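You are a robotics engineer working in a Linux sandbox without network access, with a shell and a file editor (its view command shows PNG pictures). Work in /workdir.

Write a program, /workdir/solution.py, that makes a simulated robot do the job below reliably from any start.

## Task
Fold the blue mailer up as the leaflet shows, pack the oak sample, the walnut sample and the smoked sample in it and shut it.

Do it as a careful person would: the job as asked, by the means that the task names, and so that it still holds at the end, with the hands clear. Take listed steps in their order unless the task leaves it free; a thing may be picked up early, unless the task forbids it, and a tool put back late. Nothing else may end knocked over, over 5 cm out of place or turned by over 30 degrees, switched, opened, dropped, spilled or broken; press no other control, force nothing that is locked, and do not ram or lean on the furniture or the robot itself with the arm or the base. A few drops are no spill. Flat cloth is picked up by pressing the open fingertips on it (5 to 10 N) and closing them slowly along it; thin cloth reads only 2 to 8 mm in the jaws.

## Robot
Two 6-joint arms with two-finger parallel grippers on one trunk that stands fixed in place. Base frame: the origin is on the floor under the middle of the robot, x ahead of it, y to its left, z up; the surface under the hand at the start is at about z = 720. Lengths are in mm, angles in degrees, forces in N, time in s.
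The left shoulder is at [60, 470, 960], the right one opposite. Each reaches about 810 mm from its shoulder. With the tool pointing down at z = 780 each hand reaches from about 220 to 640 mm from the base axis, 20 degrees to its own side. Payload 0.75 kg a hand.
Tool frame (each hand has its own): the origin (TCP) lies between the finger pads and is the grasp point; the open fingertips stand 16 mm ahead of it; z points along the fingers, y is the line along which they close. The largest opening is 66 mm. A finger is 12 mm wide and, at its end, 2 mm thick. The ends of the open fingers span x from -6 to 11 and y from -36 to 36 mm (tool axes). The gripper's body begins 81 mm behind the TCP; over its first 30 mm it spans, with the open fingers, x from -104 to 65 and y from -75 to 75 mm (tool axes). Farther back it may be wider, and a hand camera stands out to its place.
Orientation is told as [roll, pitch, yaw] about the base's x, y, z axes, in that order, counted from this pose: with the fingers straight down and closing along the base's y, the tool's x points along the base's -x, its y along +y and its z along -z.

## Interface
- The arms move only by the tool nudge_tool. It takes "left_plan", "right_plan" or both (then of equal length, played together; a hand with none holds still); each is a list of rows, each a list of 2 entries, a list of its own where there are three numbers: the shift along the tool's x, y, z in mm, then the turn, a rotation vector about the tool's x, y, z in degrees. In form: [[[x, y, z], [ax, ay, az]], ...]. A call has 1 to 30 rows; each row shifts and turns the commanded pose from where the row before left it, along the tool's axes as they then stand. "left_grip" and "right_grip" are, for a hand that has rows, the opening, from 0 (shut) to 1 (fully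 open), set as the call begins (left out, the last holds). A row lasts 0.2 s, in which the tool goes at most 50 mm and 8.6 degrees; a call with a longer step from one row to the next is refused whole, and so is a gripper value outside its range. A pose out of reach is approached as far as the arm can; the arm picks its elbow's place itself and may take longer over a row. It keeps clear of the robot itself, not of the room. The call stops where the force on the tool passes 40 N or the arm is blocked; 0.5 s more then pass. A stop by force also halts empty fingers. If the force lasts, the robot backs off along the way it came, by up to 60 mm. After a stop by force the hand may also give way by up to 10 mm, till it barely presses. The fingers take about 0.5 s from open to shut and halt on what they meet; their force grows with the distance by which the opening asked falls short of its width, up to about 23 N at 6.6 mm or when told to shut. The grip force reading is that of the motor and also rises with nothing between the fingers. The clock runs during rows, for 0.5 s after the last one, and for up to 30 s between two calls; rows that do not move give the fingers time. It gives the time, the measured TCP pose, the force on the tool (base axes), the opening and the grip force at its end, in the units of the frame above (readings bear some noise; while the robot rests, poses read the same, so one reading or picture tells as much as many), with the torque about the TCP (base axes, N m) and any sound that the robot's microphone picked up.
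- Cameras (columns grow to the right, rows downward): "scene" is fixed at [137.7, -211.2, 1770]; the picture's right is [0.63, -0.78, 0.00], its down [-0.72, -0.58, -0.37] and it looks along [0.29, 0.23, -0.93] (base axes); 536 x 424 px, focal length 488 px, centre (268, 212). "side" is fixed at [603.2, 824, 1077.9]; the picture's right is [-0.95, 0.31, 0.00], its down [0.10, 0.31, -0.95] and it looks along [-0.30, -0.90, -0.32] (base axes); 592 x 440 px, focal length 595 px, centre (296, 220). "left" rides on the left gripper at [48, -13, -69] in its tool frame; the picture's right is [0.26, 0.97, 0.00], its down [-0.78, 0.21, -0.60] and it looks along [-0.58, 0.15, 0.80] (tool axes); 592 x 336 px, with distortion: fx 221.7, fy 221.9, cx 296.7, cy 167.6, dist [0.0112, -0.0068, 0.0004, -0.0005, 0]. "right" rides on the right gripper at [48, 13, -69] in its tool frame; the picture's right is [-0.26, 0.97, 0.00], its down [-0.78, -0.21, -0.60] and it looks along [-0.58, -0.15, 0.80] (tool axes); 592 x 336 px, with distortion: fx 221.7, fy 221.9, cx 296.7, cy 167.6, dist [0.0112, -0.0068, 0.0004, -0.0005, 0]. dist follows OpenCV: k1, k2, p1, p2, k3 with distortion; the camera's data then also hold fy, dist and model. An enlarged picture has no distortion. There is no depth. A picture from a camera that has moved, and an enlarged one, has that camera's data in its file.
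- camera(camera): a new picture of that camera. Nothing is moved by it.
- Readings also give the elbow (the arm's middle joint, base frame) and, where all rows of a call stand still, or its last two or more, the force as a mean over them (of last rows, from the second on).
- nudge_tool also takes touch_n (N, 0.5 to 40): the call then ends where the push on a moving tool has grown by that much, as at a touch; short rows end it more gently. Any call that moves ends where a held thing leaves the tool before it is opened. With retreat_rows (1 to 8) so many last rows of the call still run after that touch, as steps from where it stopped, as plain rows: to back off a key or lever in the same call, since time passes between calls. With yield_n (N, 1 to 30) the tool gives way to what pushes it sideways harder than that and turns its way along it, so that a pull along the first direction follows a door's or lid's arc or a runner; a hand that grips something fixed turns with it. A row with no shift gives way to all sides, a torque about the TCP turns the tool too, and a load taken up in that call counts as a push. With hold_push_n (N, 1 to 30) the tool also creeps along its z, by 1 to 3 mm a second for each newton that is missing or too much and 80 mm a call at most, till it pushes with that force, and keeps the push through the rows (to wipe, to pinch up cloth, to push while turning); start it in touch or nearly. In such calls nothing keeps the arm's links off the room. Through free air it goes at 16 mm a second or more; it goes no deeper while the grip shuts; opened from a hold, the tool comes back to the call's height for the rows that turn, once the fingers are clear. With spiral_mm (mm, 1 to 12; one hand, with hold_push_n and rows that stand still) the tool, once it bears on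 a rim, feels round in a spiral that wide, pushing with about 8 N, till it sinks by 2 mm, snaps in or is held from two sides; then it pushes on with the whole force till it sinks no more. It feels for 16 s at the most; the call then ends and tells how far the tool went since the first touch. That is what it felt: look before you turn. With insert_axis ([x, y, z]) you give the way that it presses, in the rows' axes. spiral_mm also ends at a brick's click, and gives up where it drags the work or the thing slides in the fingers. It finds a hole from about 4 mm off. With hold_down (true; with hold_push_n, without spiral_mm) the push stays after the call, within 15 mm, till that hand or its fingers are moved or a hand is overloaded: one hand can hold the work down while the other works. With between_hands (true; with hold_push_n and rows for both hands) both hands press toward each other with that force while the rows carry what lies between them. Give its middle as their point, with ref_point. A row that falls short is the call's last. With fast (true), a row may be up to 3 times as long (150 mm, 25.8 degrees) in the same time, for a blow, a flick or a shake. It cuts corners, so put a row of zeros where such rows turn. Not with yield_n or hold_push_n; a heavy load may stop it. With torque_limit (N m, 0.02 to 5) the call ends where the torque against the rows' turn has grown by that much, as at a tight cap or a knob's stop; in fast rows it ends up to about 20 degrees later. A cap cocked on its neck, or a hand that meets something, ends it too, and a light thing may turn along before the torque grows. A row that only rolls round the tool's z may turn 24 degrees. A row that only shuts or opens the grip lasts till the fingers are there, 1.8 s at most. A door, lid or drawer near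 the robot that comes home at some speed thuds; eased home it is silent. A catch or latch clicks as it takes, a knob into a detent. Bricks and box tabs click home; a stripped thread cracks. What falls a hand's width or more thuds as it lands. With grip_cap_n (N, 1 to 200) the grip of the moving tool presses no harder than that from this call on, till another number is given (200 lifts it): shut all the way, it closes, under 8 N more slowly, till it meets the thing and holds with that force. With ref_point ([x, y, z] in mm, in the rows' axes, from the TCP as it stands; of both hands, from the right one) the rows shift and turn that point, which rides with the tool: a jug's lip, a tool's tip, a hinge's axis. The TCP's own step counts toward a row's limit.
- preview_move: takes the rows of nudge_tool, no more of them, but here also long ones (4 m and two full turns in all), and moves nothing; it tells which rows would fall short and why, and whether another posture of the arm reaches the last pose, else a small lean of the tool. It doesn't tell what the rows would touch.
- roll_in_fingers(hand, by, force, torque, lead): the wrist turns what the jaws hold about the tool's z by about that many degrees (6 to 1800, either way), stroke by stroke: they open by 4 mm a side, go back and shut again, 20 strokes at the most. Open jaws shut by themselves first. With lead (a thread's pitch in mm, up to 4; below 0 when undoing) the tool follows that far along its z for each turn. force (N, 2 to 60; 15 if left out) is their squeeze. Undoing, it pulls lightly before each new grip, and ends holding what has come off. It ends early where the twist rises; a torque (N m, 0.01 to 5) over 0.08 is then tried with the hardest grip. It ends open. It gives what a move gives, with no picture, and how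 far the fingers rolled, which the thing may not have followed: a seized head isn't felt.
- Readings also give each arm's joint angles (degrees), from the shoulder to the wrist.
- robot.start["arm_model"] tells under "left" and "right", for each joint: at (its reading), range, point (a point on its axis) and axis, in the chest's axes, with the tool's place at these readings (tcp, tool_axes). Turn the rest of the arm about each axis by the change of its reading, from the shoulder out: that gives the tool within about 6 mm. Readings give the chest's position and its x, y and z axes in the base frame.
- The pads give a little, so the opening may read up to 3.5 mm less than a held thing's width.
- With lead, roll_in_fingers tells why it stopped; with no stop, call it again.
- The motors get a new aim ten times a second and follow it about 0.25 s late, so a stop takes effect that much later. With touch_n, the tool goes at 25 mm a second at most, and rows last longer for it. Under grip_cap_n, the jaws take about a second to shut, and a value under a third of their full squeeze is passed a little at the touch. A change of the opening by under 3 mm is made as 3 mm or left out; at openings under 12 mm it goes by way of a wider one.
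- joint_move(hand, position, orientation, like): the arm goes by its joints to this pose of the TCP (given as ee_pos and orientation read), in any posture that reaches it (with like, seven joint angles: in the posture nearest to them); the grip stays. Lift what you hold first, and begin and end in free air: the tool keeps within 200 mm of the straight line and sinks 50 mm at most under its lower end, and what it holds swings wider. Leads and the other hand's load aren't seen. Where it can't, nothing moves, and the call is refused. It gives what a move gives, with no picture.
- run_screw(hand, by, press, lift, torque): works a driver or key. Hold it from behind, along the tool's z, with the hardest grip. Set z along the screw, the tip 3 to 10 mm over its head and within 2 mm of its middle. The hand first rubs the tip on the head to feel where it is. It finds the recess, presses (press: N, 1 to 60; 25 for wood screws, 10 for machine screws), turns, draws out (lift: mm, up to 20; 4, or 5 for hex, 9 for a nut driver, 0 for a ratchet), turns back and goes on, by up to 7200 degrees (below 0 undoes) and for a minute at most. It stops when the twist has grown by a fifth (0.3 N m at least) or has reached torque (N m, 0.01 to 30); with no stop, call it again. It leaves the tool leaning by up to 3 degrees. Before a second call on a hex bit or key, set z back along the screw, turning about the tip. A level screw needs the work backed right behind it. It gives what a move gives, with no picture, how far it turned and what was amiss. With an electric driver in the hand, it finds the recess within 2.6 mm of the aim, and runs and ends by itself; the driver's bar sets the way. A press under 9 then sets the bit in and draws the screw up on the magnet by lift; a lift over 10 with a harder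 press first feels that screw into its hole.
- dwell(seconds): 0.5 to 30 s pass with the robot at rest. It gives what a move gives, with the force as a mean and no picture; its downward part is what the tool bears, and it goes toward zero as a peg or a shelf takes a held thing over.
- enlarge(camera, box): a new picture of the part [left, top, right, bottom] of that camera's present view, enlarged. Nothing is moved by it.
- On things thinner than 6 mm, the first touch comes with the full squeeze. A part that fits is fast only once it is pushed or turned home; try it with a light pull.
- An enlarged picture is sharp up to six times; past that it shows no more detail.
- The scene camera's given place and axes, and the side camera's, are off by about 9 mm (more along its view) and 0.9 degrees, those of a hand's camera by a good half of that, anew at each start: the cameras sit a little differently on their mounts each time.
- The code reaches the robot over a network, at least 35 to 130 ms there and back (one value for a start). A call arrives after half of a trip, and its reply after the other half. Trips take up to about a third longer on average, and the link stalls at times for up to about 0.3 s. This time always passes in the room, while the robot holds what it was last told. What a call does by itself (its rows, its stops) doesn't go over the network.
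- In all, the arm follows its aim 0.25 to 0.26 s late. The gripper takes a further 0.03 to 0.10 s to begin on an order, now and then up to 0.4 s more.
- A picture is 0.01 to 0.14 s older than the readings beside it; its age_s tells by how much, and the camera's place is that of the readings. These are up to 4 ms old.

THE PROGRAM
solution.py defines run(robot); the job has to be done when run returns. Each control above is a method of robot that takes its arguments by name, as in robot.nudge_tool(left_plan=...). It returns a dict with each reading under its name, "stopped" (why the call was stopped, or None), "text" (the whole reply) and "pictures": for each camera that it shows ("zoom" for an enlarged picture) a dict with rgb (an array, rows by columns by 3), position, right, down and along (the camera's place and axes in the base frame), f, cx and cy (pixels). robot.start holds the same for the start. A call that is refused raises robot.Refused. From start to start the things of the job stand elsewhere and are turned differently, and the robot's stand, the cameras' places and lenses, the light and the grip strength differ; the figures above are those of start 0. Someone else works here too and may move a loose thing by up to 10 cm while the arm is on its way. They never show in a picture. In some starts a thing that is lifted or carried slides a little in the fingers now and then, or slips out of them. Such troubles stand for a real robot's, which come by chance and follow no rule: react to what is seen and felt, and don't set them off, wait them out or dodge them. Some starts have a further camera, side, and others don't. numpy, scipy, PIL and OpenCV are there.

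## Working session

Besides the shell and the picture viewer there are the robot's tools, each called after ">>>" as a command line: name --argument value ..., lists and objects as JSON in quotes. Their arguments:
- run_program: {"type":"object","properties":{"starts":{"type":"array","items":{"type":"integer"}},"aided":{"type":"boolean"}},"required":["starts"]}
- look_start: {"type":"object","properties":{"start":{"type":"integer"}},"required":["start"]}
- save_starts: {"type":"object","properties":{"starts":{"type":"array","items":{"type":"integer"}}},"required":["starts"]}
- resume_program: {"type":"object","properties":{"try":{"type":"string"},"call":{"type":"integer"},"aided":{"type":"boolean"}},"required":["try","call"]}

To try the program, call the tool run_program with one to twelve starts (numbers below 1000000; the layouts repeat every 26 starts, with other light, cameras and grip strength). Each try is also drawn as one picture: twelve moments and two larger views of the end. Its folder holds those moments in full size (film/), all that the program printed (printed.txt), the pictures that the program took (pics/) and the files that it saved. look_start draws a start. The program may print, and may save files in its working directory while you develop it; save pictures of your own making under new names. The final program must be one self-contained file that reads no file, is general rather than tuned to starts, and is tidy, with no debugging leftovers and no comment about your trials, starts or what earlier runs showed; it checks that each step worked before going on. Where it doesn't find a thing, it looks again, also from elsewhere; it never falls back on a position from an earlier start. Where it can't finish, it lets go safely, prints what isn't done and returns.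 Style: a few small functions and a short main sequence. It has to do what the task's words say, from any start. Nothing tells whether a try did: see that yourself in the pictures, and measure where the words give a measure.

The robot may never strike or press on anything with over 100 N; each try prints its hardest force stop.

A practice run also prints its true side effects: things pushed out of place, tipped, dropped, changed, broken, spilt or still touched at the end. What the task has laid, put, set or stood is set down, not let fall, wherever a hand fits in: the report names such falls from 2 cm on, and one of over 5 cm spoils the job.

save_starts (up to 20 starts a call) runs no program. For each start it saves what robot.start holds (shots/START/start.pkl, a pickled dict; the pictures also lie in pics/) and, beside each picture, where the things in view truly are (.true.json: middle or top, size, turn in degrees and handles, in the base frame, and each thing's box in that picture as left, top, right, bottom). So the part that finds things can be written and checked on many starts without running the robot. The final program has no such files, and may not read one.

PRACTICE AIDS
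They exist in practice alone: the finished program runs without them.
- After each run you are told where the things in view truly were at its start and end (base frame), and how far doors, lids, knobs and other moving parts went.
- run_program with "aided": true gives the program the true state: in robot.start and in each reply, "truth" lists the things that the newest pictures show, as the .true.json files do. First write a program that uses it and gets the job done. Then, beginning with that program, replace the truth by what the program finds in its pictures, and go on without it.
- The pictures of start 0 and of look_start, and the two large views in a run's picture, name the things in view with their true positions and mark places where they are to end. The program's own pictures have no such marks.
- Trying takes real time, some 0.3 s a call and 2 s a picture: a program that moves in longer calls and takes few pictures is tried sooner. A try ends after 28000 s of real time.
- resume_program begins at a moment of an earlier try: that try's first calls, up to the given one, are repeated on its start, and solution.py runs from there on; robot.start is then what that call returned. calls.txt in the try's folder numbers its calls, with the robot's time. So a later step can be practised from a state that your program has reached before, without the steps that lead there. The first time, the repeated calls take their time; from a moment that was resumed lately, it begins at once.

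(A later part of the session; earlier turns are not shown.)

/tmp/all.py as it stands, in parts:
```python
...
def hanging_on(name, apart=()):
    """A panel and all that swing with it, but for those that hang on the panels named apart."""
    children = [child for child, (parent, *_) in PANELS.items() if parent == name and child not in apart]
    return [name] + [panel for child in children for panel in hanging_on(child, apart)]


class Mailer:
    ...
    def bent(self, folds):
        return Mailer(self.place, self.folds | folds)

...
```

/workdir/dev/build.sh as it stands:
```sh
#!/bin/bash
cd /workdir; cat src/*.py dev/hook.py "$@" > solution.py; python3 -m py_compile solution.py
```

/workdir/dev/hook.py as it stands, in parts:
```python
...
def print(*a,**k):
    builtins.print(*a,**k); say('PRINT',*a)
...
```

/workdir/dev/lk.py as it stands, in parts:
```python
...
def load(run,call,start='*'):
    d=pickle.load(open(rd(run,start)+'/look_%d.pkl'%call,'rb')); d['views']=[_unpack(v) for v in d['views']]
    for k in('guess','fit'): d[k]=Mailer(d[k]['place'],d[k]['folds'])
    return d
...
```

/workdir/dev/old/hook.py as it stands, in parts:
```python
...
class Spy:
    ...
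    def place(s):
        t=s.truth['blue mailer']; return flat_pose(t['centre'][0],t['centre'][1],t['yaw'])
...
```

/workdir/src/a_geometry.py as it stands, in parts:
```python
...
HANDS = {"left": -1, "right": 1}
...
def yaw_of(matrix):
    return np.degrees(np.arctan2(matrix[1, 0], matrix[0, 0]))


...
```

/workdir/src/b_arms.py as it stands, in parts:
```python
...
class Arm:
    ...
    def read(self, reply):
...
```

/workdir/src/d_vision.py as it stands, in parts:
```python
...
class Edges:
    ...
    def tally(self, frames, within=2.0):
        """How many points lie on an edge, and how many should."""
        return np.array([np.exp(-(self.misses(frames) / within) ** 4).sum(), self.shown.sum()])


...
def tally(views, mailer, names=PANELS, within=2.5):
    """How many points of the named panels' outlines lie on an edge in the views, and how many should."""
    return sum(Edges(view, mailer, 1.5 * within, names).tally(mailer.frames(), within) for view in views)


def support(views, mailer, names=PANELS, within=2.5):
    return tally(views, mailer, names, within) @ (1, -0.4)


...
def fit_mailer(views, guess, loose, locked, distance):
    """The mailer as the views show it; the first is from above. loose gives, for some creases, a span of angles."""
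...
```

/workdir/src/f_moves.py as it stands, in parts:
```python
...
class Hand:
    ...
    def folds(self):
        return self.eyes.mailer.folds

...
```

```bash
cd /workdir; cat > dev/t1.py <<'EOF'
exec(open('/workdir/dev/lk.py').read())
L={'tuck':100}
for h in HANDS: L|={f'{h} outer':90,f'{h} top':88,f'{h} inner':92,f'{h} front ear':90,f'{h} back ear':90,'front':89.5,f'{h} wing':92}
for c in (790,796):
    d=load(49,c); g=d['guess'].bent(L).bent({'lid':90}); d['loose']={'lid':(70,110)}
    t0=time.time(); m=fit_mailer(d['views'],g,d['loose'],set(L),d['distance'])
    print(c,'(%.1f,%.1f,%.1f)'%(*m.place[:2,3],yaw_of(m.place)),{k:round(v) for k,v in m.folds.items() if k not in L},tally(d['views'],m),[tally(d['views'],m,hanging_on(n,d['loose'])) for n in d['loose']],'T',d['truth']['blue mailer']['centre'][:2],d['truth']['blue mailer']['yaw'],'%.1fs'%(time.time()-t0))
    for a in range(76,96,2): print(a,[tally([v],m.bent({'lid':a}),hanging_on('lid'),3) for v in d['views']],support(d['views'],m.bent({'lid':a}),hanging_on('lid'),3),support(d['views'],m.bent({'lid':a})))
EOF
python3 dev/t1.py
```

```text
790 (387.5,5.9,-88.7) {'back': 91, 'lid': 91} [435.8 509. ] [array([107.2, 117. ])] T [381.0, 10.0] -87.0 0.5s
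76 [array([36.1, 42. ]), array([ 73.7, 109. ])] 49.440740588335075 202.67344221313937
78 [array([36.3, 42. ]), array([ 75.8, 108. ])] 52.04788261646485 213.90898270403375
80 [array([36.5, 41. ]), array([51.6, 79. ])] 40.064275500252506 200.73230642571625
82 [array([36.7, 39. ]), array([60.8, 85. ])] 47.888142830929034 208.77567406732203
84 [array([36.8, 39. ]), array([68.2, 90. ])] 53.38332873871628 215.7507685975252
86 [array([37., 39.]), array([76.3, 91. ])] 61.275988890064326 223.6055093641267
88 [array([37.1, 39. ]), array([76.5, 91. ])] 61.56701766282883 228.2784250945047
90 [array([37.2, 39. ]), array([73.9, 81. ])] 63.09510959840571 231.4139652752507
92 [array([37.3, 39. ]), array([72.1, 77. ])] 62.99025995902332 231.19324090074386
94 [array([37.4, 38. ]), array([68.3, 74. ])] 60.963746326982324 228.66309005327037
796 (387.2,6.4,-88.5) {'back': 91, 'lid': 87} [492.9 593. ] [array([118.8, 140. ])] T [381.0, 11.0] -87.0 0.9s
76 [array([36.9, 42. ]), array([ 73.7, 121. ])] 45.4751568065701 202.08334135611852
78 [array([37.3, 42. ]), array([ 76.2, 120. ])] 48.71480641032125 226.26736032484618
80 [array([37.6, 41. ]), array([51.8, 89. ])] 37.356944286433134 214.01552820950917
82 [array([37.7, 39. ]), array([65., 96.])] 48.69305357105105 225.54168926723088
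84 [array([38., 39.]), array([ 76.5, 100. ])] 58.93686904677363 238.3970954884519
86 [array([38.2, 39. ]), array([ 86.3, 102. ])] 68.04864205851071 252.62261588838663
88 [array([38.3, 39. ]), array([ 82., 100.])] 64.72628143101569 251.51965856720489
90 [array([38.4, 39. ]), array([74.6, 81. ])] 64.93453260814314 255.4904421955196
92 [array([38.5, 39. ]), array([72.9, 77. ])] 64.94535561546607 255.67896262715612
94 [array([37.6, 38. ]), array([71.3, 76. ])] 63.24434372349388 253.45234909595348
```

```bash
cd /workdir; cat > dev/x.py <<'EOF'
SNAP=False
EOF
dev/build.sh dev/x.py
```

```text
(no output)
```

>>> run_program --starts '[29,31,38,42]' --aided true

```text
start 29: the program ran to its end; ended at 762 s after 363 calls; force stops 0; side effects: none; picture: runs/050_start29/film.png
truly, at the start (base frame, mm): blue mailer middle [357.0, 131.0, 721.0], turned -128.0 degrees; oak sample middle [558.0, 467.0, 728.0], turned 158.0 degrees; blue mailer inside top [360.0, 128.0, 723.0], turned -128.0 degrees; walnut sample middle [538.0, 367.0, 728.0], turned 111.0 degrees; smoked sample middle [438.0, -160.0, 728.0], turned -4.0 degrees; blue mailer right wall top middle [263.0, 10.0, 721.0], turned to -0.0 degrees (shut 90.0, open 0.0); blue mailer right outer wall middle [284.0, 37.0, 721.0], turned to -0.0 degrees (shut 90.0, open 0.0); blue mailer right inner wall middle [242.0, -15.0, 721.0], turned to -0.0 degrees (shut 90.0, open 0.0); blue mailer right back ear middle [354.0, -4.0, 721.0], turned to 0.0 degrees (shut 90.0, open 0.0); blue mailer right front ear middle [227.0, 96.0, 721.0], turned to -0.0 degrees (shut 90.0, open 0.0); blue mailer right lid wing middle [423.0, -48.0, 721.0], turned to 0.0 degrees (shut 90.0, open 0.0);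 blue mailer back wall middle [422.0, 80.0, 721.0], turned to -0.0 degrees (shut 90.0, open 0.0); brass wing nut middle [348.0, 568.0, 730.0], turned -20.0 degrees; blue mailer front wall middle [293.0, 181.0, 721.0], turned to 0.0 degrees (shut 90.0, open 0.0); steel collar middle [423.0, 570.0, 725.0], turned 180.0 degrees; six-sided core middle [508.0, 635.0, 798.0], turned -90.0 degrees
truly, at the end (base frame, mm): blue mailer middle [374.0, -6.0, 721.0], turned -92.0 degrees; oak sample middle [558.0, 467.0, 728.0], turned 158.0 degrees; blue mailer inside top [378.0, -6.0, 723.0], turned -92.0 degrees; walnut sample middle [538.0, 367.0, 728.0], turned 111.0 degrees; smoked sample middle [550.0, -221.0, 728.0], turned 1.0 degrees; blue mailer right lid wing middle [419.0, -107.0, 832.0], turned to 4.5 degrees (shut 90.0, open 0.0); blue mailer right inner wall middle [367.0, -191.0, 722.0], turned to 0.1 degrees (shut 90.0, open 0.0); blue mailer left inner wall middle [382.0, 180.0, 722.0], turned to 0.5 degrees (shut 90.0, open 0.0); blue mailer left lid wing middle [428.0, 92.0, 832.0], turned to 0.1 degrees (shut 90.0, open 0.0); blue mailer right wall top middle [368.0, -158.0, 722.0], turned to -0.1 degrees (shut 90.0, open 0.0); blue mailer left wall top middle [380.0, 147.0, 722.0], turned to -0.5 degrees (shut 90.0, open 0.0); blue mailer right front ear middle [312.0, -110.0, 750.0], turned to -16.3 degrees (shut 90.0, open 0.0); blue mailer left front ear middle [320.0, 103.0, 750.0], turned to -16.3 degrees (shut 90.0, open 0.0); blue mailer right back ear middle [427.0, -115.0, 751.0], turned to -14.6 degrees (shut 90.0, open 0.0); blue mailer right outer wall middle [370.0, -125.0, 722.0], turned to 0.0 degrees (shut 90.0, open 0.0); blue mailer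 left outer wall middle [379.0, 113.0, 722.0], turned to 0.3 degrees (shut 90.0, open 0.0)
truly, parts that move: blue mailer right wall top turns from 90 (shut) to 0 (open) degrees: -0 at the start, -0.2 to 0.4 on the way, -0.1 at the end; blue mailer right outer wall turns from 90 (shut) to 0 (open) degrees: -0 at the start, -0 to 0.1 on the way, 0 at the end; blue mailer right inner wall turns from 90 (shut) to 0 (open) degrees: -0 at the start, -0 to 0.3 on the way, 0.1 at the end; blue mailer right back ear turns from 90 (shut) to 0 (open) degrees: 0 at the start, -47.2 to 0.1 on the way, -14.6 at the end; blue mailer right front ear turns from 90 (shut) to 0 (open) degrees: -0 at the start, -37.5 to -0 on the way, -16.3 at the end; blue mailer right lid wing turns from 90 (shut) to 0 (open) degrees: 0 at the start, 0 to 16.6 on the way, 4.5 at the end; blue mailer back wall turns from 90 (shut) to 0 (open) degrees: -0 at the start, -0 to 152.5 on the way, 90.4 at the end; blue mailer front wall turns from 90 (shut) to 0 (open) degrees: 0 at the start, 0 to 151.1 on the way, 89.1 at the end
swing ear: the right hand cannot reach [400. -71. 738.]
swing ear: the right hand cannot reach [400. -69. 737.]
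swing ear: the right hand cannot reach [397. -72. 737.]
swing ear: the right hand cannot reach [398. -70. 737.]
Stopped, because the right back ear rests at -13 degrees. Not done: folding the ears in; making the side walls; packing the oak sample; packing the walnut sample; packing the smoked sample; bending the tuck flap and the wings; shutting the lid

start 31: the program ran to its end; ended at 1374 s after 622 calls; force stops 0; side effects: none; picture: runs/050_start31/film.png
truly, at the start (base frame, mm): blue mailer middle [320.0, -88.0, 721.0], turned -113.0 degrees; oak sample middle [417.0, 249.0, 728.0], turned -126.0 degrees; blue mailer inside top [323.0, -89.0, 723.0], turned -113.0 degrees; walnut sample middle [523.0, 43.0, 728.0], turned 32.0 degrees; smoked sample middle [481.0, -346.0, 728.0], turned -169.0 degrees; blue mailer left inner wall middle [392.0, 83.0, 721.0], turned to -0.0 degrees (shut 90.0, open 0.0); blue mailer left wall top middle [379.0, 53.0, 721.0], turned to -0.0 degrees (shut 90.0, open 0.0); blue mailer left front ear middle [288.0, 43.0, 721.0], turned to -0.0 degrees (shut 90.0, open 0.0); blue mailer right back ear middle [352.0, -218.0, 721.0], turned to 0.0 degrees (shut 90.0, open 0.0); blue mailer left outer wall middle [366.0, 22.0, 721.0], turned to -0.0 degrees (shut 90.0, open 0.0); blue mailer right lid wing middle [431.0, -243.0, 721.0], turned to 0.0 degrees (shut 90.0, open 0.0); blue mailer right outer wall middle [273.0, -197.0, 721.0], turned to -0.0 degrees (shut 90.0, open 0.0); blue mailer back wall middle [395.0, -120.0, 721.0], turned to -0.0 degrees (shut 90.0, open 0.0); blue mailer right wall top middle [260.0, -228.0, 721.0], turned to -0.0 degrees (shut 90.0, open 0.0); blue mailer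 lid middle [469.0, -151.0, 721.0], turned to -0.0 degrees (shut 90.0, open 0.0); blue mailer right inner wall middle [247.0, -259.0, 721.0], turned to -0.0 degrees (shut 90.0, open 0.0)
truly, at the end (base frame, mm): blue mailer middle [371.0, 3.0, 721.0], turned -90.0 degrees; oak sample middle [546.0, 205.0, 728.0], turned -179.0 degrees; blue mailer inside top [375.0, 3.0, 723.0], turned -90.0 degrees; walnut sample middle [554.0, -422.0, 728.0], turned 25.0 degrees; smoked sample middle [481.0, -346.0, 728.0], turned -169.0 degrees; blue mailer right inner wall middle [372.0, -126.0, 774.0], turned to 48.8 degrees (shut 90.0, open 0.0); blue mailer left lid wing middle [424.0, 102.0, 832.0], turned to 1.0 degrees (shut 90.0, open 0.0); blue mailer right lid wing middle [424.0, -96.0, 833.0], turned to 0.7 degrees (shut 90.0, open 0.0); blue mailer right wall top middle [372.0, -143.0, 747.0], turned to 56.0 degrees (shut 90.0, open 0.0); steel collar middle [373.0, 370.0, 725.0], turned 180.0 degrees; blue mailer left wall top middle [371.0, 88.0, 783.0], turned to 83.0 degrees (shut 90.0, open 0.0); brass wing nut middle [298.0, 368.0, 730.0], turned -20.0 degrees; blue mailer right outer wall middle [372.0, -114.0, 733.0], turned to 21.3 degrees (shut 90.0, open 0.0); blue mailer left outer wall middle [371.0, 92.0, 752.0], turned to 89.6 degrees (shut 90.0, open 0.0); blue mailer left front ear middle [342.0, 88.0, 751.0], turned to 89.4 degrees (shut 90.0, open 0.0); six-sided core middle [458.0, 435.0, 798.0], turned -90.0 degrees
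truly, parts that move: blue mailer left inner wall turns from 90 (shut) to 0 (open) degrees: -0 at the start, -0 to 109 on the way, 96.3 at the end; blue mailer left wall top turns from 90 (shut) to 0 (open) degrees: -0 at the start, -0.6 to 97.8 on the way, 83 at the end; blue mailer left front ear turns from 90 (shut) to 0 (open) degrees: -0 at the start, -34.1 to 160.6 on the way, 89.4 at the end; blue mailer right back ear turns from 90 (shut) to 0 (open) degrees: 0 at the start, -36.2 to 149.9 on the way, 85 at the end; blue mailer left outer wall turns from 90 (shut) to 0 (open) degrees: -0 at the start, -0.6 to 90.5 on the way, 89.6 at the end; blue mailer right lid wing turns from 90 (shut) to 0 (open) degrees: 0 at the start, 0 to 11 on the way, 0.7 at the end; blue mailer right outer wall turns from 90 (shut) to 0 (open) degrees: -0 at the start, -0 to 90.4 on the way, 21.3 at the end; blue mailer back wall turns from 90 (shut) to 0 (open) degrees: -0 at the start, -0 to 150.4 on the way, 89.4 at the end
Stopped, because the right outer rests at 23 degrees. Not done: making the side walls; packing the oak sample; packing the walnut sample; packing the smoked sample; bending the tuck flap and the wings; shutting the lid

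start 38: the program ran to its end; ended at 1283 s after 621 calls; force stops 0; side effects: none; picture: runs/050_start38/film.png
truly, at the start (base frame, mm): blue mailer middle [330.0, -74.0, 721.0], turned -62.0 degrees; oak sample middle [539.0, 237.0, 728.0], turned -3.0 degrees; blue mailer inside top [334.0, -72.0, 723.0], turned -62.0 degrees; walnut sample middle [650.0, 132.0, 728.0], turned -19.0 degrees; smoked sample middle [533.0, -277.0, 728.0], turned 21.0 degrees; spike ring middle [362.0, 705.0, 728.0], turned -134.0 degrees; spike ring middle [273.0, 705.0, 728.0], turned -180.0 degrees; blue mailer front wall middle [258.0, -113.0, 721.0], turned to 0.0 degrees (shut 90.0, open 0.0); blue mailer right front ear middle [310.0, -207.0, 721.0], turned to -0.0 degrees (shut 90.0, open 0.0); blue mailer right outer wall middle [387.0, -179.0, 721.0], turned to -0.0 degrees (shut 90.0, open 0.0); spike ring middle [451.0, 705.0, 728.0], turned -88.0 degrees; blue mailer right wall top middle [403.0, -208.0, 721.0], turned to -0.0 degrees (shut 90.0, open 0.0); spike ring middle [451.0, 795.0, 728.0], turned -65.0 degrees; blue mailer back wall middle [402.0, -35.0, 721.0], turned to -0.0 degrees (shut 90.0, open 0.0); blue mailer right back ear middle [452.0, -130.0, 721.0], turned to 0.0 degrees (shut 90.0, open 0.0); blue mailer right inner wall middle [418.0, -237.0, 721.0], turned to -0.0 degrees (shut 90.0, open 0.0)
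truly, at the end (base frame, mm): blue mailer middle [371.0, 6.0, 721.0], turned -92.0 degrees; oak sample middle [377.0, 35.0, 731.0], turned -4.0 degrees; blue mailer inside top [375.0, 6.0, 723.0], turned -92.0 degrees; walnut sample middle [378.0, -18.0, 731.0], turned -2.0 degrees; smoked sample middle [533.0, -277.0, 728.0], turned 21.0 degrees; blue mailer left lid wing middle [426.0, 103.0, 832.0], turned to 1.1 degrees (shut 90.0, open 0.0); blue mailer right lid wing middle [420.0, -95.0, 833.0], turned to 0.7 degrees (shut 90.0, open 0.0); blue mailer left wall top middle [374.0, 91.0, 783.0], turned to 80.7 degrees (shut 90.0, open 0.0); blue mailer left outer wall middle [374.0, 95.0, 752.0], turned to 89.6 degrees (shut 90.0, open 0.0); blue mailer left front ear middle [345.0, 92.0, 751.0], turned to 89.5 degrees (shut 90.0, open 0.0); blue mailer right wall top middle [368.0, -79.0, 783.0], turned to 82.6 degrees (shut 90.0, open 0.0); blue mailer left inner wall middle [373.0, 87.0, 754.0], turned to 98.5 degrees (shut 90.0, open 0.0); blue mailer left back ear middle [403.0, 90.0, 751.0], turned to 89.5 degrees (shut 90.0, open 0.0); brass wing nut middle [348.0, 418.0, 730.0], turned -20.0 degrees; blue mailer right outer wall middle [368.0, -82.0, 752.0], turned to 89.6 degrees (shut 90.0, open 0.0); blue mailer right front ear middle [339.0, -78.0, 751.0], turned to 89.5 degrees (shut 90.0, open 0.0)
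truly, parts that move: blue mailer front wall turns from 90 (shut) to 0 (open) degrees: 0 at the start, 0 to 149.9 on the way, 90.1 at the end; blue mailer right front ear turns from 90 (shut) to 0 (open) degrees: -0 at the start, -32.5 to 163.2 on the way, 89.5 at the end; blue mailer right outer wall turns from 90 (shut) to 0 (open) degrees: -0 at the start, -0 to 90.4 on the way, 89.6 at the end; blue mailer right wall top turns from 90 (shut) to 0 (open) degrees: -0 at the start, -0.3 to 98.7 on the way, 82.6 at the end; blue mailer back wall turns from 90 (shut) to 0 (open) degrees: -0 at the start, -0 to 151.9 on the way, 89.5 at the end; blue mailer right back ear turns from 90 (shut) to 0 (open) degrees: 0 at the start, -41.7 to 150.7 on the way, 89.4 at the end; blue mailer right inner wall turns from 90 (shut) to 0 (open) degrees: -0 at the start, -0 to 109.1 on the way, 96.7 at the end; blue mailer left lid wing turns from 90 (shut) to 0 (open) degrees: 0 at the start, 0 to 5 on the way, 1.1 at the end
set aside: there is no room to set a sample aside
set aside: there is no room to set a sample aside
set aside: there is no room to set a sample aside
set aside: there is no room to set a sample aside
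set aside: there is no room to set a sample aside
set aside: there is no room to set a sample aside
Stopped, because the smoked sample does not get into the box. Not done: packing the smoked sample; bending the tuck flap and the wings; shutting the lid

start 42: the program ran to its end; ended at 133 s after 40 calls; force stops 0; side effects: none; picture: runs/050_start42/film.png
truly, at the start (base frame, mm): blue mailer middle [381.0, -169.0, 721.0], turned -104.0 degrees; oak sample middle [572.0, 202.0, 728.0], turned 151.0 degrees; blue mailer inside top [385.0, -170.0, 723.0], turned -104.0 degrees; walnut sample middle [529.0, 33.0, 728.0], turned -92.0 degrees; smoked sample middle [447.0, -419.0, 728.0], turned 94.0 degrees; blue mailer left inner wall middle [426.0, 11.0, 721.0], turned to -0.0 degrees (shut 90.0, open 0.0); blue mailer left wall top middle [418.0, -21.0, 721.0], turned to -0.0 degrees (shut 90.0, open 0.0); blue mailer left front ear middle [329.0, -46.0, 721.0], turned to -0.0 degrees (shut 90.0, open 0.0); blue mailer left outer wall middle [410.0, -53.0, 721.0], turned to -0.0 degrees (shut 90.0, open 0.0); blue mailer right back ear middle [434.0, -293.0, 721.0], turned to 0.0 degrees (shut 90.0, open 0.0); blue mailer right outer wall middle [353.0, -285.0, 721.0], turned to -0.0 degrees (shut 90.0, open 0.0); blue mailer right wall top middle [345.0, -318.0, 721.0], turned to -0.0 degrees (shut 90.0, open 0.0); blue mailer right inner wall middle [337.0, -350.0, 721.0], turned to -0.0 degrees (shut 90.0, open 0.0); blue mailer right lid wing middle [516.0, -304.0, 721.0], turned to 0.0 degrees (shut 90.0, open 0.0); blue mailer back wall middle [461.0, -189.0, 721.0], turned to -0.0 degrees (shut 90.0, open 0.0); blue mailer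 right front ear middle [278.0, -254.0, 721.0], turned to -0.0 degrees (shut 90.0, open 0.0)
truly, at the end (base frame, mm): blue mailer middle [381.0, -169.0, 721.0], turned -104.0 degrees; oak sample middle [572.0, 202.0, 728.0], turned 151.0 degrees; blue mailer inside top [385.0, -170.0, 723.0], turned -104.0 degrees; walnut sample middle [529.0, 33.0, 728.0], turned -92.0 degrees; smoked sample middle [447.0, -419.0, 728.0], turned 94.0 degrees; blue mailer right outer wall middle [353.0, -285.0, 721.0], turned to -0.0 degrees (shut 90.0, open 0.0); blue mailer right wall top middle [345.0, -318.0, 721.0], turned to -0.0 degrees (shut 90.0, open 0.0); blue mailer right front ear middle [278.0, -254.0, 721.0], turned to -0.0 degrees (shut 90.0, open 0.0); blue mailer right back ear middle [434.0, -293.0, 721.0], turned to 0.0 degrees (shut 90.0, open 0.0); blue mailer right inner wall middle [337.0, -350.0, 721.0], turned to -0.0 degrees (shut 90.0, open 0.0); brass wing nut middle [348.0, 368.0, 730.0], turned -20.0 degrees; blue mailer front wall middle [302.0, -150.0, 721.0], turned to 0.0 degrees (shut 90.0, open 0.0); blue mailer back wall middle [461.0, -189.0, 721.0], turned to -0.0 degrees (shut 90.0, open 0.0); steel collar middle [423.0, 370.0, 725.0], turned 180.0 degrees; blue mailer right lid wing middle [516.0, -304.0, 721.0], turned to 0.0 degrees (shut 90.0, open 0.0); end disc middle [348.0, 440.0, 726.0], turned 180.0 degrees
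truly, parts that move: blue mailer left inner wall turns from 90 (shut) to 0 (open) degrees: -0 at the start, -0 to -0 on the way, -0 at the end; blue mailer left wall top turns from 90 (shut) to 0 (open) degrees: -0 at the start, -0 to -0 on the way, -0 at the end; blue mailer left front ear turns from 90 (shut) to 0 (open) degrees: -0 at the start, -0 to -0 on the way, -0 at the end; blue mailer left outer wall turns from 90 (shut) to 0 (open) degrees: -0 at the start, -0 to -0 on the way, -0 at the end; blue mailer right back ear turns from 90 (shut) to 0 (open) degrees: 0 at the start, 0 to 0 on the way, 0 at the end; blue mailer right outer wall turns from 90 (shut) to 0 (open) degrees: -0 at the start, -0 to -0 on the way, -0 at the end; blue mailer right wall top turns from 90 (shut) to 0 (open) degrees: -0 at the start, -0 to -0 on the way, -0 at the end; blue mailer right inner wall turns from 90 (shut) to 0 (open) degrees: -0 at the start, -0 to -0 on the way, -0 at the end
Stopped, because the arms cannot be calibrated on the blank. Not done: finding the blank; making room; raising the back wall; raising the front wall; creasing them; folding the ears in; making the side walls; packing the oak sample; packing the walnut sample; packing the smoked sample; bending the tuck flap and the wings; shutting the lid
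```

```bash
cd /workdir; cat runs/050_start42/log.txt | cut -c1-220; tail -1 runs/050_start*/log.txt
```

```text
== #0 t0 real 0 step 0 finding the blank
PRINT Stopped, because the arms cannot be calibrated on the blank. Not done: finding the blank; making room; raising the back wall; raising the front wall; creasing them; folding the ears in; making the side walls; packi
== end #40 t133 real 45tail: option used in invalid context -- 1
```

```bash
cd /workdir; cat runs/050_start31/log.txt | cut -c1-200
```

```text
== #0 t0 real 0 step 0 finding the blank
   #8 tips left True [0.9 8.2 0.9]
   #28 sight left True [0.8 0.9 0.3 0.8 0.9 0.4 1.2 0.6 1. ] [ 0.   0.  -0.1  1.7 -0.8  3.1]
   #35 tips right True [-6.6 -1.9  6.5]
   #52 sight right True [0.8 1.  0.3 0.9 1.3 0.7 1.2 0.5 1.1 1.3 0.3 1.  0.9 1.1 1.2 0.6 1.3 1. ] [-2.6 -0.4  0.4  4.4  1.8 -3.6]
== #56 t150 real 60 step 1 making room
#59 t154 look ok E(319,-89,-113.6) front=-2 tuck=-2 lw=-3 rfe=3 | 654/719 0.6s
           T(320,-88,-113.0 tilt 0) 
#64 samples 1.0s oak(420,245,-128) smoked(480,-352,-173) walnut(525,40,30) T oak(417,249,-126) walnut(523,43,32) smoked(481,-346,-169)
#66 t172 left set_aside
#69 measure [ 419.  246.  736. -126.] guess [420.  245.  736.   52.5] T[417.0, 249.0, 728.0, -126.0]
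#89 t211 look ok E(320,-89,-113.6) front=-2 tuck=-2 lw=-3 rfe=3 | 609/665 0.6s
           T(320,-88,-113.0 tilt 0) 
#94 samples 1.1s oak(550,200,180) smoked(478,-352,-173) walnut(525,40,30) T oak(546,205,-179) walnut(523,43,32) smoked(481,-346,-169)
#96 t229 right set_aside
#100 measure [526.   37.5 736.   31.5] guess [525.  40. 736.  30.] T[523.0, 43.0, 728.0, 32.0]
#125 t295 look ok E(319,-89,-113.6) front=-3 tuck=-2 rfe=3 | 602/654 0.6s
           T(320,-88,-113.0 tilt 0) 
#130 samples 1.1s oak(550,200,180) walnut(552,-428,23) smoked(480,-352,-173) T oak(546,205,-179) walnut(554,-422,25) smoked(481,-346,-169)
== #132 t313 real 124 step 2 raising the back wall
#134 t313 look ok E(319,-91,-113.5) tuck=-3 | 527/606 0.6s
           T(320,-88,-113.0 tilt 0) 
#144 t335 look ok E(314,-19,-95.0) tuck=-5 rbe=-2 | 611/643 0.6s
           T(314,-15,-94.0 tilt 0) 
#154 t353 look ok E(312,-11,-90.5) tuck=-5 rfe=2 rbe=-3 rw=-3 | 613/635 0.6s
           T(311,-8,-90.0 tilt 0) 
#165 t368 look ok E(313,-13,-90.4) front=-3 tuck=-5 lo=-2 rfe=3 rw=-3 | 467/492 0.6s
           T(312,-10,-90.0 tilt 0) 
#165 t368 right lift_back 0
      hold err [ 0.3  1.7 -1. ] F [ 8.2  5.2 -3.3]
#186 t421 look ok E(311,-13,-91.1) front=-4 back=44 tuck=-5 lw=-2 lo=-2 rfe=4 | 442/530 2.7s back 257/334
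           T(311,-10,-91.0 tilt 0) bw=43
== #191 t436 real 187 step 3 raising the front wall
#193 t436 look ok E(312,-14,-91.0) front=-4 back=43 tuck=-5 lfe=2 li=2 rfe=4 | 564/674 1.1s
           T(311,-11,-90.0 tilt 0) 
#205 t458 look ok E(391,-7,-90.2) back=40 lw=-3 | 622/671 0.5s
           T(390,-4,-90.0 tilt 0) 
#216 t472 look ok E(392,-8,-90.3) back=39 tuck=4 | 459/505 0.5s
           T(391,-5,-90.0 tilt 0) bw=39
#216 t472 right lift_front 0
      hold err [-3.2  2.3  2.8] F [-7.7 -4.1  3.4]
#234 t512 look ok E(394,-7,-89.0) front=58 back=38 lid=2 tuck=5 rw=3 | 454/493 0.7s front 162/168
           T(393,-4,-88.0 tilt 0) bw=39 fw=58
== #239 t524 real 231 step 4 creasing them
#248 t534 look ok E(395,-9,-89.0) front=58 back=39 tuck=6 rw=4 | 555/588 0.6s
           T(393,-6,-89.0 tilt 0) bw=39 fw=58
#248 t534 right crease_front 0
      hold err [ 4.9 -0.5 -3.6] F [-6.6 -5.8 15.6]
#258 t568 look ok E(399,-10,-88.0) front=88 back=40 tuck=6 lfe=-14 rfe=-14 rw=4 | 556/688 1.6s front 59/95 lfe 29/45 rfe 37/43
           T(398,-6,-87.0 tilt 0) bw=39 fw=89 lfe=-14
#265 t579 look ok E(399,-10,-88.0) front=88 back=40 tuck=6 lfe=-12 rfe=-15 rw=5 | 592/721 1.0s
           T(398,-6,-88.0 tilt 0) lfe=-14 rfe=-14
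#278 t600 look ok E(377,-3,-89.3) front=88 back=39 tuck=5 lfe=-16 rfe=-15 rw=4 | 630/700 0.5s
           T(376,-1,-89.0 tilt 0) lfe=-14 rfe=-14
#284 t608 look ok E(377,-4,-89.4) front=88 back=39 tuck=5 lfe=-16 rfe=-15 rw=4 | 553/627 0.5s
           T(376,-1,-89.0 tilt 0) bw=39 fw=88 lfe=-14
#284 t608 right crease_back 0
      hold err [ 1.   0.  -1.6] F [ 7.1  6.1 -2.5]
      hold err [-4.1 -0.3  1. ] F [ 4.5  4.6 14.3]
#306 t672 look ok E(374,-5,-90.4) front=84 back=90 tuck=5 lfe=-15 lbe=4 rfe=-15 rbe=-15 rw=3 | 489/568 1.5s back 138/182 lbe 8/19 rbe 29/33
           T(373,-2,-90.0 tilt 0) bw=89 lbe=-16 lfe=-14
== #311 t683 real 314 step 5 folding the ears in
#313 t683 look ok E(376,-5,-89.9) front=84 back=89 lid=2 tuck=5 lfe=-15 lbe=4 lw=3 rfe=-15 rbe=-15 | 590/688 0.6s
           T(375,-3,-89.0 tilt 0) lfe=-14 rbe=-16 rfe=-14
#322 t700 look ok E(379,-7,-89.8) front=89 back=88 tuck=10 lfe=-15 lbe=5 rfe=-15 rbe=-15 rw=4 | 487/576 1.1s
           T(378,-3,-89.0 tilt 0) bw=88 fw=89 lbe=-16 lfe=-14 rfe=-14
#322 t700 right swing_ear 0
      hold err [0.2 3.  2.3] F [-4.2 -5.   5.3]
#333 t735 look ok E(377,-7,-90.4) front=90 back=76 tuck=7 lfe=-15 lbe=5 rfe=-15 rbe=86 rw=3 | 500/633 2.1s rbe 35/50 back 176/274
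           T(376,-4,-90.0 tilt 0) bw=76 fw=90 lbe=-16 lfe=-14 rbe=87 rfe=-14
#333 t735 right swing_ear 0
      hold err [1.  2.9 1.9] F [ 4.3 -2.1  0.8]
#345 t772 look ok E(376,-7,-90.7) front=90 back=76 tuck=5 lfe=-15 lbe=5 rfe=93 rbe=86 rw=2 rt=-2 | 530/658 1.5s rfe 35/37 front 39/52
           T(376,-5,-90.0 tilt 0) bw=76 fw=90 lbe=-16 lfe=-14 rbe=87 rfe=95
#352 t787 look ok E(378,-8,-90.3) front=89 back=76 tuck=5 lfe=-16 lbe=5 rfe=93 rbe=87 rw=2 rt=-2 | 612/797 1.1s
           T(377,-5,-90.0 tilt 0) lfe=-14
#363 t806 look ok E(378,-7,-89.6) front=90 back=77 tuck=4 lfe=-15 lbe=4 rfe=93 rbe=87 | 482/612 1.0s
           T(377,-4,-89.0 tilt 0) bw=76 fw=90 lfe=-14 rbe=87 rfe=95
#363 t806 left swing_ear 0
      hold err [-1.4  0.9  1.1] F [-3.4  6.4  3.8]
#374 t841 look ok E(378,-7,-89.7) front=90 back=75 tuck=2 lfe=-15 lbe=88 rfe=93 rbe=87 ro=2 | 522/649 1.8s lbe 32/37 back 192/284
           T(377,-4,-89.0 tilt 0) bw=74 fw=90 lbe=87 lfe=-14 rbe=87 rfe=95
#374 t841 left swing_ear 0
      hold err [ 3.   0.5 -0.3] F [5.1 2.6 1.3]
#387 t879 look ok E(377,-7,-89.2) front=90 back=75 lfe=97 lbe=88 rfe=93 rbe=87 ro=2 | 528/655 1.5s lfe 30/34 front 37/48
           T(376,-4,-89.0 tilt 0) bw=74 fw=90 lbe=87 lfe=95 rbe=87 rfe=95
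== #387 t879 real 434 step 6 making the side walls
#387 t879 left right_back 0
      hold err [ 0.1 -2.7 -1.4] F [11.3 -7.4 -1.6]
#396 t902 look ok E(377,-6,-89.2) front=90 back=90 tuck=5 lfe=97 lbe=88 lw=2 rfe=93 rbe=87 ro=2 | 467/581 1.8s back 205/265
           T(376,-4,-89.0 tilt 0) bw=90 fw=90 lbe=87 lfe=95 rbe=87 rfe=95
#396 t902 left raise_side 0
      hold err [-0.7 -2.   0.5] F [-6.   9.   1.5]
#413 t939 look ok E(378,-9,-90.2) front=90 back=86 tuck=3 lfe=97 lbe=88 lw=2 lo=47 rfe=93 rbe=88 | 458/548 1.7s lo 126/143
           T(377,-7,-90.0 tilt 0) bw=85 fw=90 lfe=94 rbe=87 rfe=95
#413 t939 left close_side
   #431 heard: click
#438 t994 look ok E(382,-17,-89.9) front=90 back=89 lfe=90 lbe=90 lw=2 lo=90 lt=88 li=92 rfe=92 rbe=85 rt=-2 | 514/581 0.6s back 184/213
           T(381,-15,-90.0 tilt 0) lwt=83 rbe=87 rfe=94
#452 t1016 look ok E(374,-5,-90.4) front=90 back=89 tuck=8 lfe=90 lbe=90 lw=4 lo=90 lt=88 li=92 rfe=94 rbe=87 rw=4 rt=-3 | 463/560 0.9s
           T(373,-2,-90.0 tilt 0) bw=89 fw=90 lbe=89 lfe=89 liw=96 low=90 lwt=83 rbe=87 rfe=94
#452 t1016 right raise_side 0
      hold err [-1.1 -1.6  1.9] F [-5.3 -7.4  1. ]
#470 t1053 look ok E(377,-3,-90.4) front=90 back=89 tuck=8 lfe=90 lbe=90 lw=6 lo=90 lt=88 li=92 rfe=93 rbe=87 rw=4 ro=49 rt=-2 | 418/533 1.5s ro 114/139
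           T(376,0,-89.0 tilt 0) bw=89 fw=90 lbe=89 lfe=89 liw=96 low=90 lwt=83 rfe=94
#470 t1053 right close_side
#495 t1108 look ok E(380,12,-91.3) front=90 back=89 tuck=9 lfe=90 lbe=90 lw=6 lo=90 lt=88 li=92 rfe=92 rbe=87 rw=5 ro=57 rt=95 ri=-2 | 502/651 1.8s ro 68/90 rt 25/27 ri 39/53
           T(379,20,-90.0 tilt 0) lbe=89 lfe=89 liw=96 low=90 lwt=83 riw=49 rwt=56
#505 t1128 look ok E(376,1,-90.2) front=90 back=89 tuck=8 lfe=90 lbe=90 lw=5 lo=90 lt=88 li=92 rfe=92 rbe=87 rw=4 ro=53 rt=96 | 390/483 0.8s
           T(375,4,-89.0 tilt 0) bw=89 fw=90 lbe=89 lfe=90 liw=96 low=90 lwt=83 rfe=89 riw=49
#505 t1128 right close_side
#530 t1181 look ok E(380,44,-89.9) front=90 back=89 tuck=9 lfe=90 lbe=90 lw=4 lo=90 lt=88 li=92 rfe=93 rbe=90 rw=6 ro=13 rt=135 ri=-35 | 591/754 1.8s ro 91/96 rt 47/52 ri 47/66
           T(379,51,-89.0 tilt 0) lbe=89 lfe=89 liw=96 low=90 lwt=83 riw=49
#539 t1200 look ok E(377,-0,-89.6) front=90 back=89 tuck=9 lfe=90 lbe=90 lw=5 lo=90 lt=88 li=92 rfe=94 rbe=91 rw=6 ro=11 rt=135 ri=-37 | 473/598 0.9s
           T(376,6,-89.0 tilt 0) bw=89 fw=89 lbe=89 lfe=89 liw=96 low=90 lwt=83 rbe=85 rfe=69
#539 t1200 right raise_side 0
      hold err [-3.1 -2.8  2.4] F [-4.9 -4.9  2. ]
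#558 t1238 look ok E(373,-3,-90.4) front=90 back=89 tuck=8 lfe=90 lbe=90 lw=4 lo=90 lt=88 li=92 rfe=95 rbe=91 rw=6 ro=18 rt=135 ri=-37 | 448/555 1.4s ro 177/201
           T(372,3,-90.0 tilt 0) bw=89 fw=90 lbe=89 lfe=89 liw=96 low=90 lwt=83 rbe=85 rfe=76
#558 t1238 right raise_side 1
      hold err [-2.9 -3.4  2.4] F [-4.5 -6.8  0. ]
#578 t1276 look ok E(372,-4,-90.6) front=90 back=89 tuck=8 lfe=90 lbe=90 lw=4 lo=90 lt=88 li=92 rfe=95 rbe=91 rw=6 ro=21 rt=136 ri=-37 | 436/530 1.2s ro 173/198
           T(372,3,-90.0 tilt 0) bw=89 fw=89 lbe=89 lfe=89 liw=96 low=90 lwt=83 rbe=85 rfe=79
#578 t1276 right raise_side 2
      hold err [-3.5 -3.8  1.6] F [-4.4 -6.8  1.8]
#594 t1312 look ok E(372,-3,-90.5) front=90 back=90 tuck=8 lfe=90 lbe=90 lw=3 lo=90 lt=88 li=92 rfe=95 rbe=90 rw=6 ro=22 rt=136 ri=-38 | 432/524 1.3s ro 171/196
           T(372,3,-90.0 tilt 0) bw=89 fw=90 lbe=89 lfe=89 liw=96 low=90 lwt=83 rbe=85 rfe=80
#594 t1312 right raise_side 3
      hold err [-2.8 -4.3  1.6] F [-5.4 -7.2  1.1]
#610 t1349 look ok E(372,-4,-90.6) front=90 back=91 lid=-3 tuck=8 lfe=90 lbe=90 lw=2 lo=90 lt=88 li=92 rfe=95 rbe=90 rw=5 ro=23 rt=136 ri=-38 | 407/522 1.2s ro 155/193
           T(371,3,-90.0 tilt 0) bw=89 fw=90 lbe=89 lfe=89 liw=96 low=90 lwt=83 rbe=85 rfe=80
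PRINT Stopped, because the right outer rests at 23 degrees. Not done: making the side walls; packing the oak sample; packing the walnut sample; packing the smoked sample; bending the tuck flap and the
== end #622 t1374 real 725
```

```bash
cd /workdir; grep -v "^   *T(" runs/050_start29/log.txt | cut -c1-170 | head -60; cat dev/dry.py
```

```text
== #0 t0 real 0 step 0 finding the blank
   #9 tips left True [  3.3  -0.8 -10.8]
   #37 sight left True [0.6 1.8 0.6 0.7 0.9 1.1 0.1 1.6 1. ] [-0.   0.4 -0.5 -0.9  0.7  2.9]
   #43 tips right True [-1.9 -0.1  1.3]
   #64 sight right True [0.6 1.7 0.7 0.7 0.7 1.  0.1 1.5 1.  0.5 0.7 1.1 1.7 1.5 2.2 1.8 1.6 1.4] [-0.2 -0.3  0.4  0.7 -0.3  2.6]
== #69 t165 real 63 step 1 making room
#72 t168 look ok E(356,131,-128.5) tuck=-2 | 476/517 0.6s
#77 samples 1.1s oak(558,468,158) smoked(438,-162,-8) walnut(538,368,112) T oak(558,467,158) walnut(538,367,111) smoked(438,-160,-4)
#79 t186 right set_aside
#82 measure [ 433.5 -165.   736.   175.5] guess [ 437.5 -162.5  736.    -7.5] T[438.0, -160.0, 728.0, -4.0]
#103 t226 look ok E(356,131,-128.5) tuck=-2 | 464/504 0.6s
#108 samples 1.1s oak(558,468,158) smoked(552,-222,0) walnut(538,368,112) T oak(558,467,158) walnut(538,367,111) smoked(550,-221,1)
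== #110 t244 real 95 step 2 raising the back wall
#112 t244 look ok E(357,131,-128.4)  | 550/582 0.6s
#123 t268 look ok E(312,5,-97.4) tuck=-3 lfe=3 lbe=2 rfe=-2 | 576/604 0.6s
#133 t287 look ok E(313,-7,-92.4) tuck=-3 lfe=3 rfe=-2 | 609/625 0.6s
#143 t300 look ok E(313,-8,-92.3) tuck=-4 lfe=3 rfe=-3 | 496/508 0.6s
#143 t300 right lift_back 0
      hold err [1.4 1.1 2.2] F [ 8.2  5.1 -3.3]
#164 t354 look ok E(312,-9,-93.0) back=43 tuck=-4 rw=4 | 468/540 1.3s back 264/331
== #169 t367 real 156 step 3 raising the front wall
#171 t367 look ok E(312,-10,-93.0) back=42 lid=2 tuck=-3 lfe=3 lbe=2 rw=6 | 588/665 0.6s
#184 t389 look ok E(390,-5,-91.3) back=39 tuck=6 lfe=3 lbe=2 rw=6 | 605/640 0.6s
#193 t402 look ok E(390,-5,-91.3) back=38 lid=2 tuck=8 lfe=3 lbe=2 rw=6 | 468/496 0.5s
#193 t402 right lift_front 0
      hold err [-5.4 -3.9  2.4] F [-7.8 -3.6  3.4]
#212 t443 look ok E(393,-4,-90.5) front=55 back=38 lid=2 tuck=8 lbe=2 lt=-3 rw=7 | 448/475 0.7s front 146/158
== #217 t455 real 200 step 4 creasing them
#228 t466 look ok E(393,-3,-90.6) front=55 back=38 tuck=8 lbe=2 rw=7 | 539/573 0.6s
#228 t466 right crease_front 0
      hold err [ 0.9 -1.4 -0.4] F [-3.8 -3.5 14.3]
#239 t502 look ok E(393,-4,-90.5) front=87 back=38 tuck=8 lfe=-14 rfe=-16 rw=7 | 567/642 0.8s front 89/116 lfe 37/54 rfe 49/58
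#246 t512 look ok E(395,-4,-90.6) front=87 back=38 tuck=8 lfe=-14 rfe=-16 rw=7 | 622/694 0.6s
#256 t530 look ok E(373,-2,-91.0) front=88 back=38 tuck=5 lfe=-16 lbe=4 rfe=-16 rw=6 | 645/724 0.6s
#267 t542 look ok E(375,-4,-91.1) front=87 back=38 tuck=6 lfe=-16 lbe=3 rfe=-16 rw=6 | 591/674 0.5s
#267 t542 right crease_back 0
      hold err [ 0.4 -3.3  0.8] F [ 6.8  4.2 -3.1]
      hold err [-4.1 -4.8  2. ] F [ 2.8  3.2 14.3]
#287 t604 look ok E(371,-4,-92.0) front=79 back=91 tuck=4 lfe=-16 lbe=-19 lw=3 rfe=-16 rbe=-19 rw=6 | 515/625 2.9s back 137/195 lbe 5/6 rbe 28/33
== #292 t616 real 284 step 5 folding the ears in
#294 t616 look ok E(371,-4,-91.9) front=79 back=91 tuck=5 lfe=-16 lbe=-19 rfe=-16 rbe=-21 rw=4 | 593/716 1.1s
#307 t637 look ok E(374,-7,-92.1) front=89 back=88 tuck=4 lfe=-16 lbe=-21 rfe=-16 rbe=-19 rw=6 | 523/605 0.6s
#307 t637 right swing_ear 0
PRINT swing ear: the right hand cannot reach [400. -71. 738.]
#318 t661 look ok E(374,-6,-92.3) front=89 back=90 tuck=4 lfe=-16 lbe=-21 rfe=-16 rbe=-20 rw=6 ro=2 rt=-2 | 487/592 2.1s rbe 26/33 back 154/226
#318 t661 right swing_ear 1
PRINT swing ear: the right hand cannot reach [400. -69. 737.]
#329 t686 look ok E(374,-6,-92.2) front=89 back=90 tuck=4 lfe=-16 lbe=-21 rfe=-15 rbe=-17 rw=6 ro=2 rt=-2 | 497/586 2.2s rbe 27/32 back 162/224
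#329 t686 right swing_ear 2
PRINT swing ear: the right hand cannot reach [397. -72. 737.]
#340 t711 look ok E(374,-5,-92.2) front=89 back=90 tuck=4 lfe=-16 lbe=-22 rfe=-15 rbe=-14 rw=6 ro=2 | 487/583 2.1s rbe 27/32 back 154/223
#340 t711 right swing_ear 3
PRINT swing ear: the right hand cannot reach [398. -70. 737.]
#351 t736 look ok E(374,-6,-92.3) front=89 back=90 tuck=4 lfe=-16 lbe=-21 lo=2 rfe=-15 rbe=-13 rw=6 ro=2 rt=-2 | 490/582 2.2s rbe 28/34 back 156/220
PRINT Stopped, because the right back ear rests at -13 degrees. Not done: folding the ears in; making the side walls; packing the oak sample; packing the walnut sample; p
== end #363 t762 real 374
# dry run of src: ideal arms, no pictures. usage: dry.py layout [first step] [last step]
import sys,os,pickle,traceback,numpy as np
sys.path.insert(0,'/workdir/dev')
import lay; G=lay.__dict__; from lay import *
from scipy.spatial import ConvexHull
K=int(sys.argv[1]); A=int(sys.argv[2]) if len(sys.argv)>2 else 0; B=int(sys.argv[3]) if len(sys.argv)>3 else 99
PART=['f-','f+','rail','body','D405','cam']
def dense(h):
    s=np.linspace(0,1,5)[:,None,None,None]; return np.unique((h[:,None]*s+h*(1-s)).reshape(-1,3).round(1),axis=0)
_H={}
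def prep(w):
    w=round(w)
    if w not in _H: _H[w]=[(dense(h),ConvexHull(h).equations) for h in hand_hulls(w)]
    return _H[w]
BE=(dense(BEAM),ConvexHull(BEAM).equations)
def d2(A,TA,B,TB):
    M=inverse(TA)@TB
    return min((carry(M,B[0])@A[1][:,:3].T+A[1][:,3]).max(1).min(),(carry(inverse(M),A[0])@B[1][:,:3].T+B[1][:,3]).max(1).min())
T=truth(K); TOPS={w:flat_pose(*T[w+' sample']['centre'][:2],T[w+' sample']['yaw'],736) for w in WOODS if w+' sample' in T}
CL={n:t for n,t in T.items() if not n.startswith('blue') and 'size' in t and 'centre' in t and not n.endswith('sample')}
def boxh(t): h=carry(flat_pose(*t['centre'][:2],t.get('yaw',0),t['centre'][2]),block(*[(-s/2,s/2) for s in t['size']])); return dense(h),ConvexHull(h).equations
CL={n:boxh(t) for n,t in CL.items()}
class Fake:
    class Refused(Exception): pass
    start=pickle.load(open('/workdir/shots/%d/start.pkl'%K,'rb'))
    def __getattr__(s,k): return lambda **kw: {'text':'','stopped':None}
_st=Arm.step_to
def st(s,j,p):
    s.__dict__.setdefault('trk',[]).append(j); return _st(s,j,p)
Arm.step_to=st
_P={k:(lambda h:(dense(h),ConvexHull(h).equations))(np.array([(u,v,z) for u,v in PANELS[k][3] for z in(0,3)])) for k in PANELS}
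ROWS=[0,0]; SEEN=set()
def send(rig,rows,grips,**o):
    m=eyes.mailer; FR={k:f for k,f in m.frames().items() if f[2,2]<0.99}; N=max(map(len,rows.values())); ROWS[0]+=N; ROWS[1]+=(N+29)//30; rig.heard='click'
    for n,w in grips.items(): rig.arms[n].width=w
    tr={n:a.__dict__.pop('trk',[]) or [a.goal] for n,a in rig.arms.items()}; N=max(map(len,tr.values())); w={}
    def note(k,v,t=''):
        if v<w.get(k,(1e9,))[0]: w[k]=(v,t)
    for i in sorted(set(list(range(0,N,3))+[N-1])):
        T={}
        for n,a in rig.arms.items():
            j=tr[n][min(i,len(tr[n])-1)]; T[n]=a.tip(j)
            if n in rows:
                note('q6',175-abs(j[5]),n); note('q5',abs(j[4]),n); note('elbow',j[2],n)
                for p,h in zip(PART,prep(a.width)):
                    if p[0]!='f' or FLY[0]: note('table',carry(T[n],h[0])[:,2].min()-TABLE,n+p)
                    for k,f in FR.items():
                        if p[0]!='f' or FLY[0]: note('card',d2(_P[k],f,h,T[n]),n+' '+p+'/'+k)
                    note('beam',d2(BE,np.eye(4),h,T[n]),n+p)
                    for k,c in CL.items():
                        if np.linalg.norm(c[0][0]-T[n][:3,3])<400: note('clutter',d2(c,np.eye(4),h,T[n]),n+p+'/'+k)
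                    for k,t in TOPS.items():
                        if p[0]!='f' or FLY[0]: note('sample',d2(SB,t,h,T[n]),n+p+'/'+k)
        if np.linalg.norm(T['left'][:3,3]-T['right'][:3,3])<330:
            for p,h in zip(PART,prep(rig.arms['left'].width)):
                for q,g in zip(PART,prep(rig.arms['right'].width)): note('hands',d2(h,T['left'],g,T['right']),p+'/'+q)
    lim=dict(q6=8,card=6 if not FLY[0] else 10,q5=13,elbow=24,table=10,beam=15,hands=28,clutter=25,sample=8); bad=['%s %.0f %s'%(k,*v) for k,v in w.items() if v[0]<lim[k]]
    if bad and (where(),str(bad)) not in SEEN: SEEN.add((where(),str(bad))); print(where(),'; '.join(bad))
    for a in rig.arms.values(): a.joints=a.goal.copy()
h=block((-42,42),(-20,20),(-16,0)); SB=(dense(h),ConvexHull(h).equations)
_L=lay.src.split('\n'); FLY=[0]
_tv=Rig.travel
def tv(*a,**k):
    FLY[0]=1
    try: _tv(*a,**k)
    finally: FLY[0]=0
Rig.travel=tv
def where():
    f=[x for x in traceback.extract_stack() if x.filename=='<string>' and x.name not in('send','move','travel','go','fly','sweep','attempt','fold','press','both_fly')]
    return '>'.join(x.name for x in f[-2:])+'[%s]'%(_L[f[-1].lineno-1].strip()[:42])
Rig.send=send; Rig.take=lambda s,r:None; Eyes.view=Eyes.overview=lambda *a,**k:None
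def follow(s,v,g,l,d): s.mailer=g; return True
Eyes.follow=follow
M0=flat_pose(*T['blue mailer']['centre'][:2],T['blue mailer']['yaw'])
Eyes.sight=Eyes.find_fingertips=lambda *a:True
def cal(l,r):
    eyes.mailer=Mailer(M0); both_fly((l,r),ASIDE); print(sight_blank(l),sight_blank(r))
G['find_samples']=lambda v,w:{k:TOPS[k] for k in w if k in TOPS}
G['measure_sample']=lambda v,t,d:t; G['check_hold']=lambda h:None
G['bare_room']=lambda v,g:np.min([np.linalg.norm(g[...,None,:2]-c[0][::7,:2],axis=-1).min(-1) for c in CL.values()]+[np.linalg.norm(g[...,None,:2]-carry(t,SB[0])[::3,:2],axis=-1).min(-1) for t in TOPS.values()],axis=0)
_pick,_sd=pick,set_down; HELD=[0]
def pk(h,top,grip):
    w=min(TOPS,key=lambda w:gap(TOPS[w],top)[0]); t=TOPS.pop(w); print('  pick',w,h.name,np.r_[top[:2,3],yaw_of(top)].round(),(turn_vector(grip@inverse(grasp(0,0)))).round()); HELD[0]=w,grip; _pick(h,top,grip)
def sd(h,tip):
    _sd(h,tip); t=tip@inverse(HELD[0][1]); print('  put',np.r_[t[:3,3],yaw_of(t)].round())
    if gap(t,eyes.mailer.place)[0]>70: TOPS[HELD[0][0]]=t
G['pick']=pk; G['set_down']=sd
_mv=Rig.move
def mv(s,*a,**k):
    try: _mv(s,*a,**k)
    except Trouble as e: print('!!!',where(),e); raise
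Rig.move=mv
eyes=Eyes(Rig(Fake())); l,r=Hand('left',eyes),Hand('right',eyes); l.other,r.other=r,l; eyes.mailer=Mailer(M0)
STEPS[0]=('cal',cal)
if A>=7:
    eyes.mailer=Mailer(BENCH,{k:90 for k in list(PANELS)[1:] if k not in('lid','tuck','left wing','right wing')})
if A>=10: TOPS.clear()
if A>0: _q=print; print=lambda *a:None; both_fly((l,r),HOME); print=_q
for k,(n,f) in list(enumerate(STEPS))[A:B+1]:
    print('==',k,n,'%.0fs'%(ROWS[0]*.2+ROWS[1]*.7),ROWS[1])
    try: f(l,r)
    except Trouble as e: print('!!! TROUBLE',e); traceback.print_exc(limit=-4); break
print('end %.0fs'%(ROWS[0]*.2+ROWS[1]*.7),ROWS[1])
```

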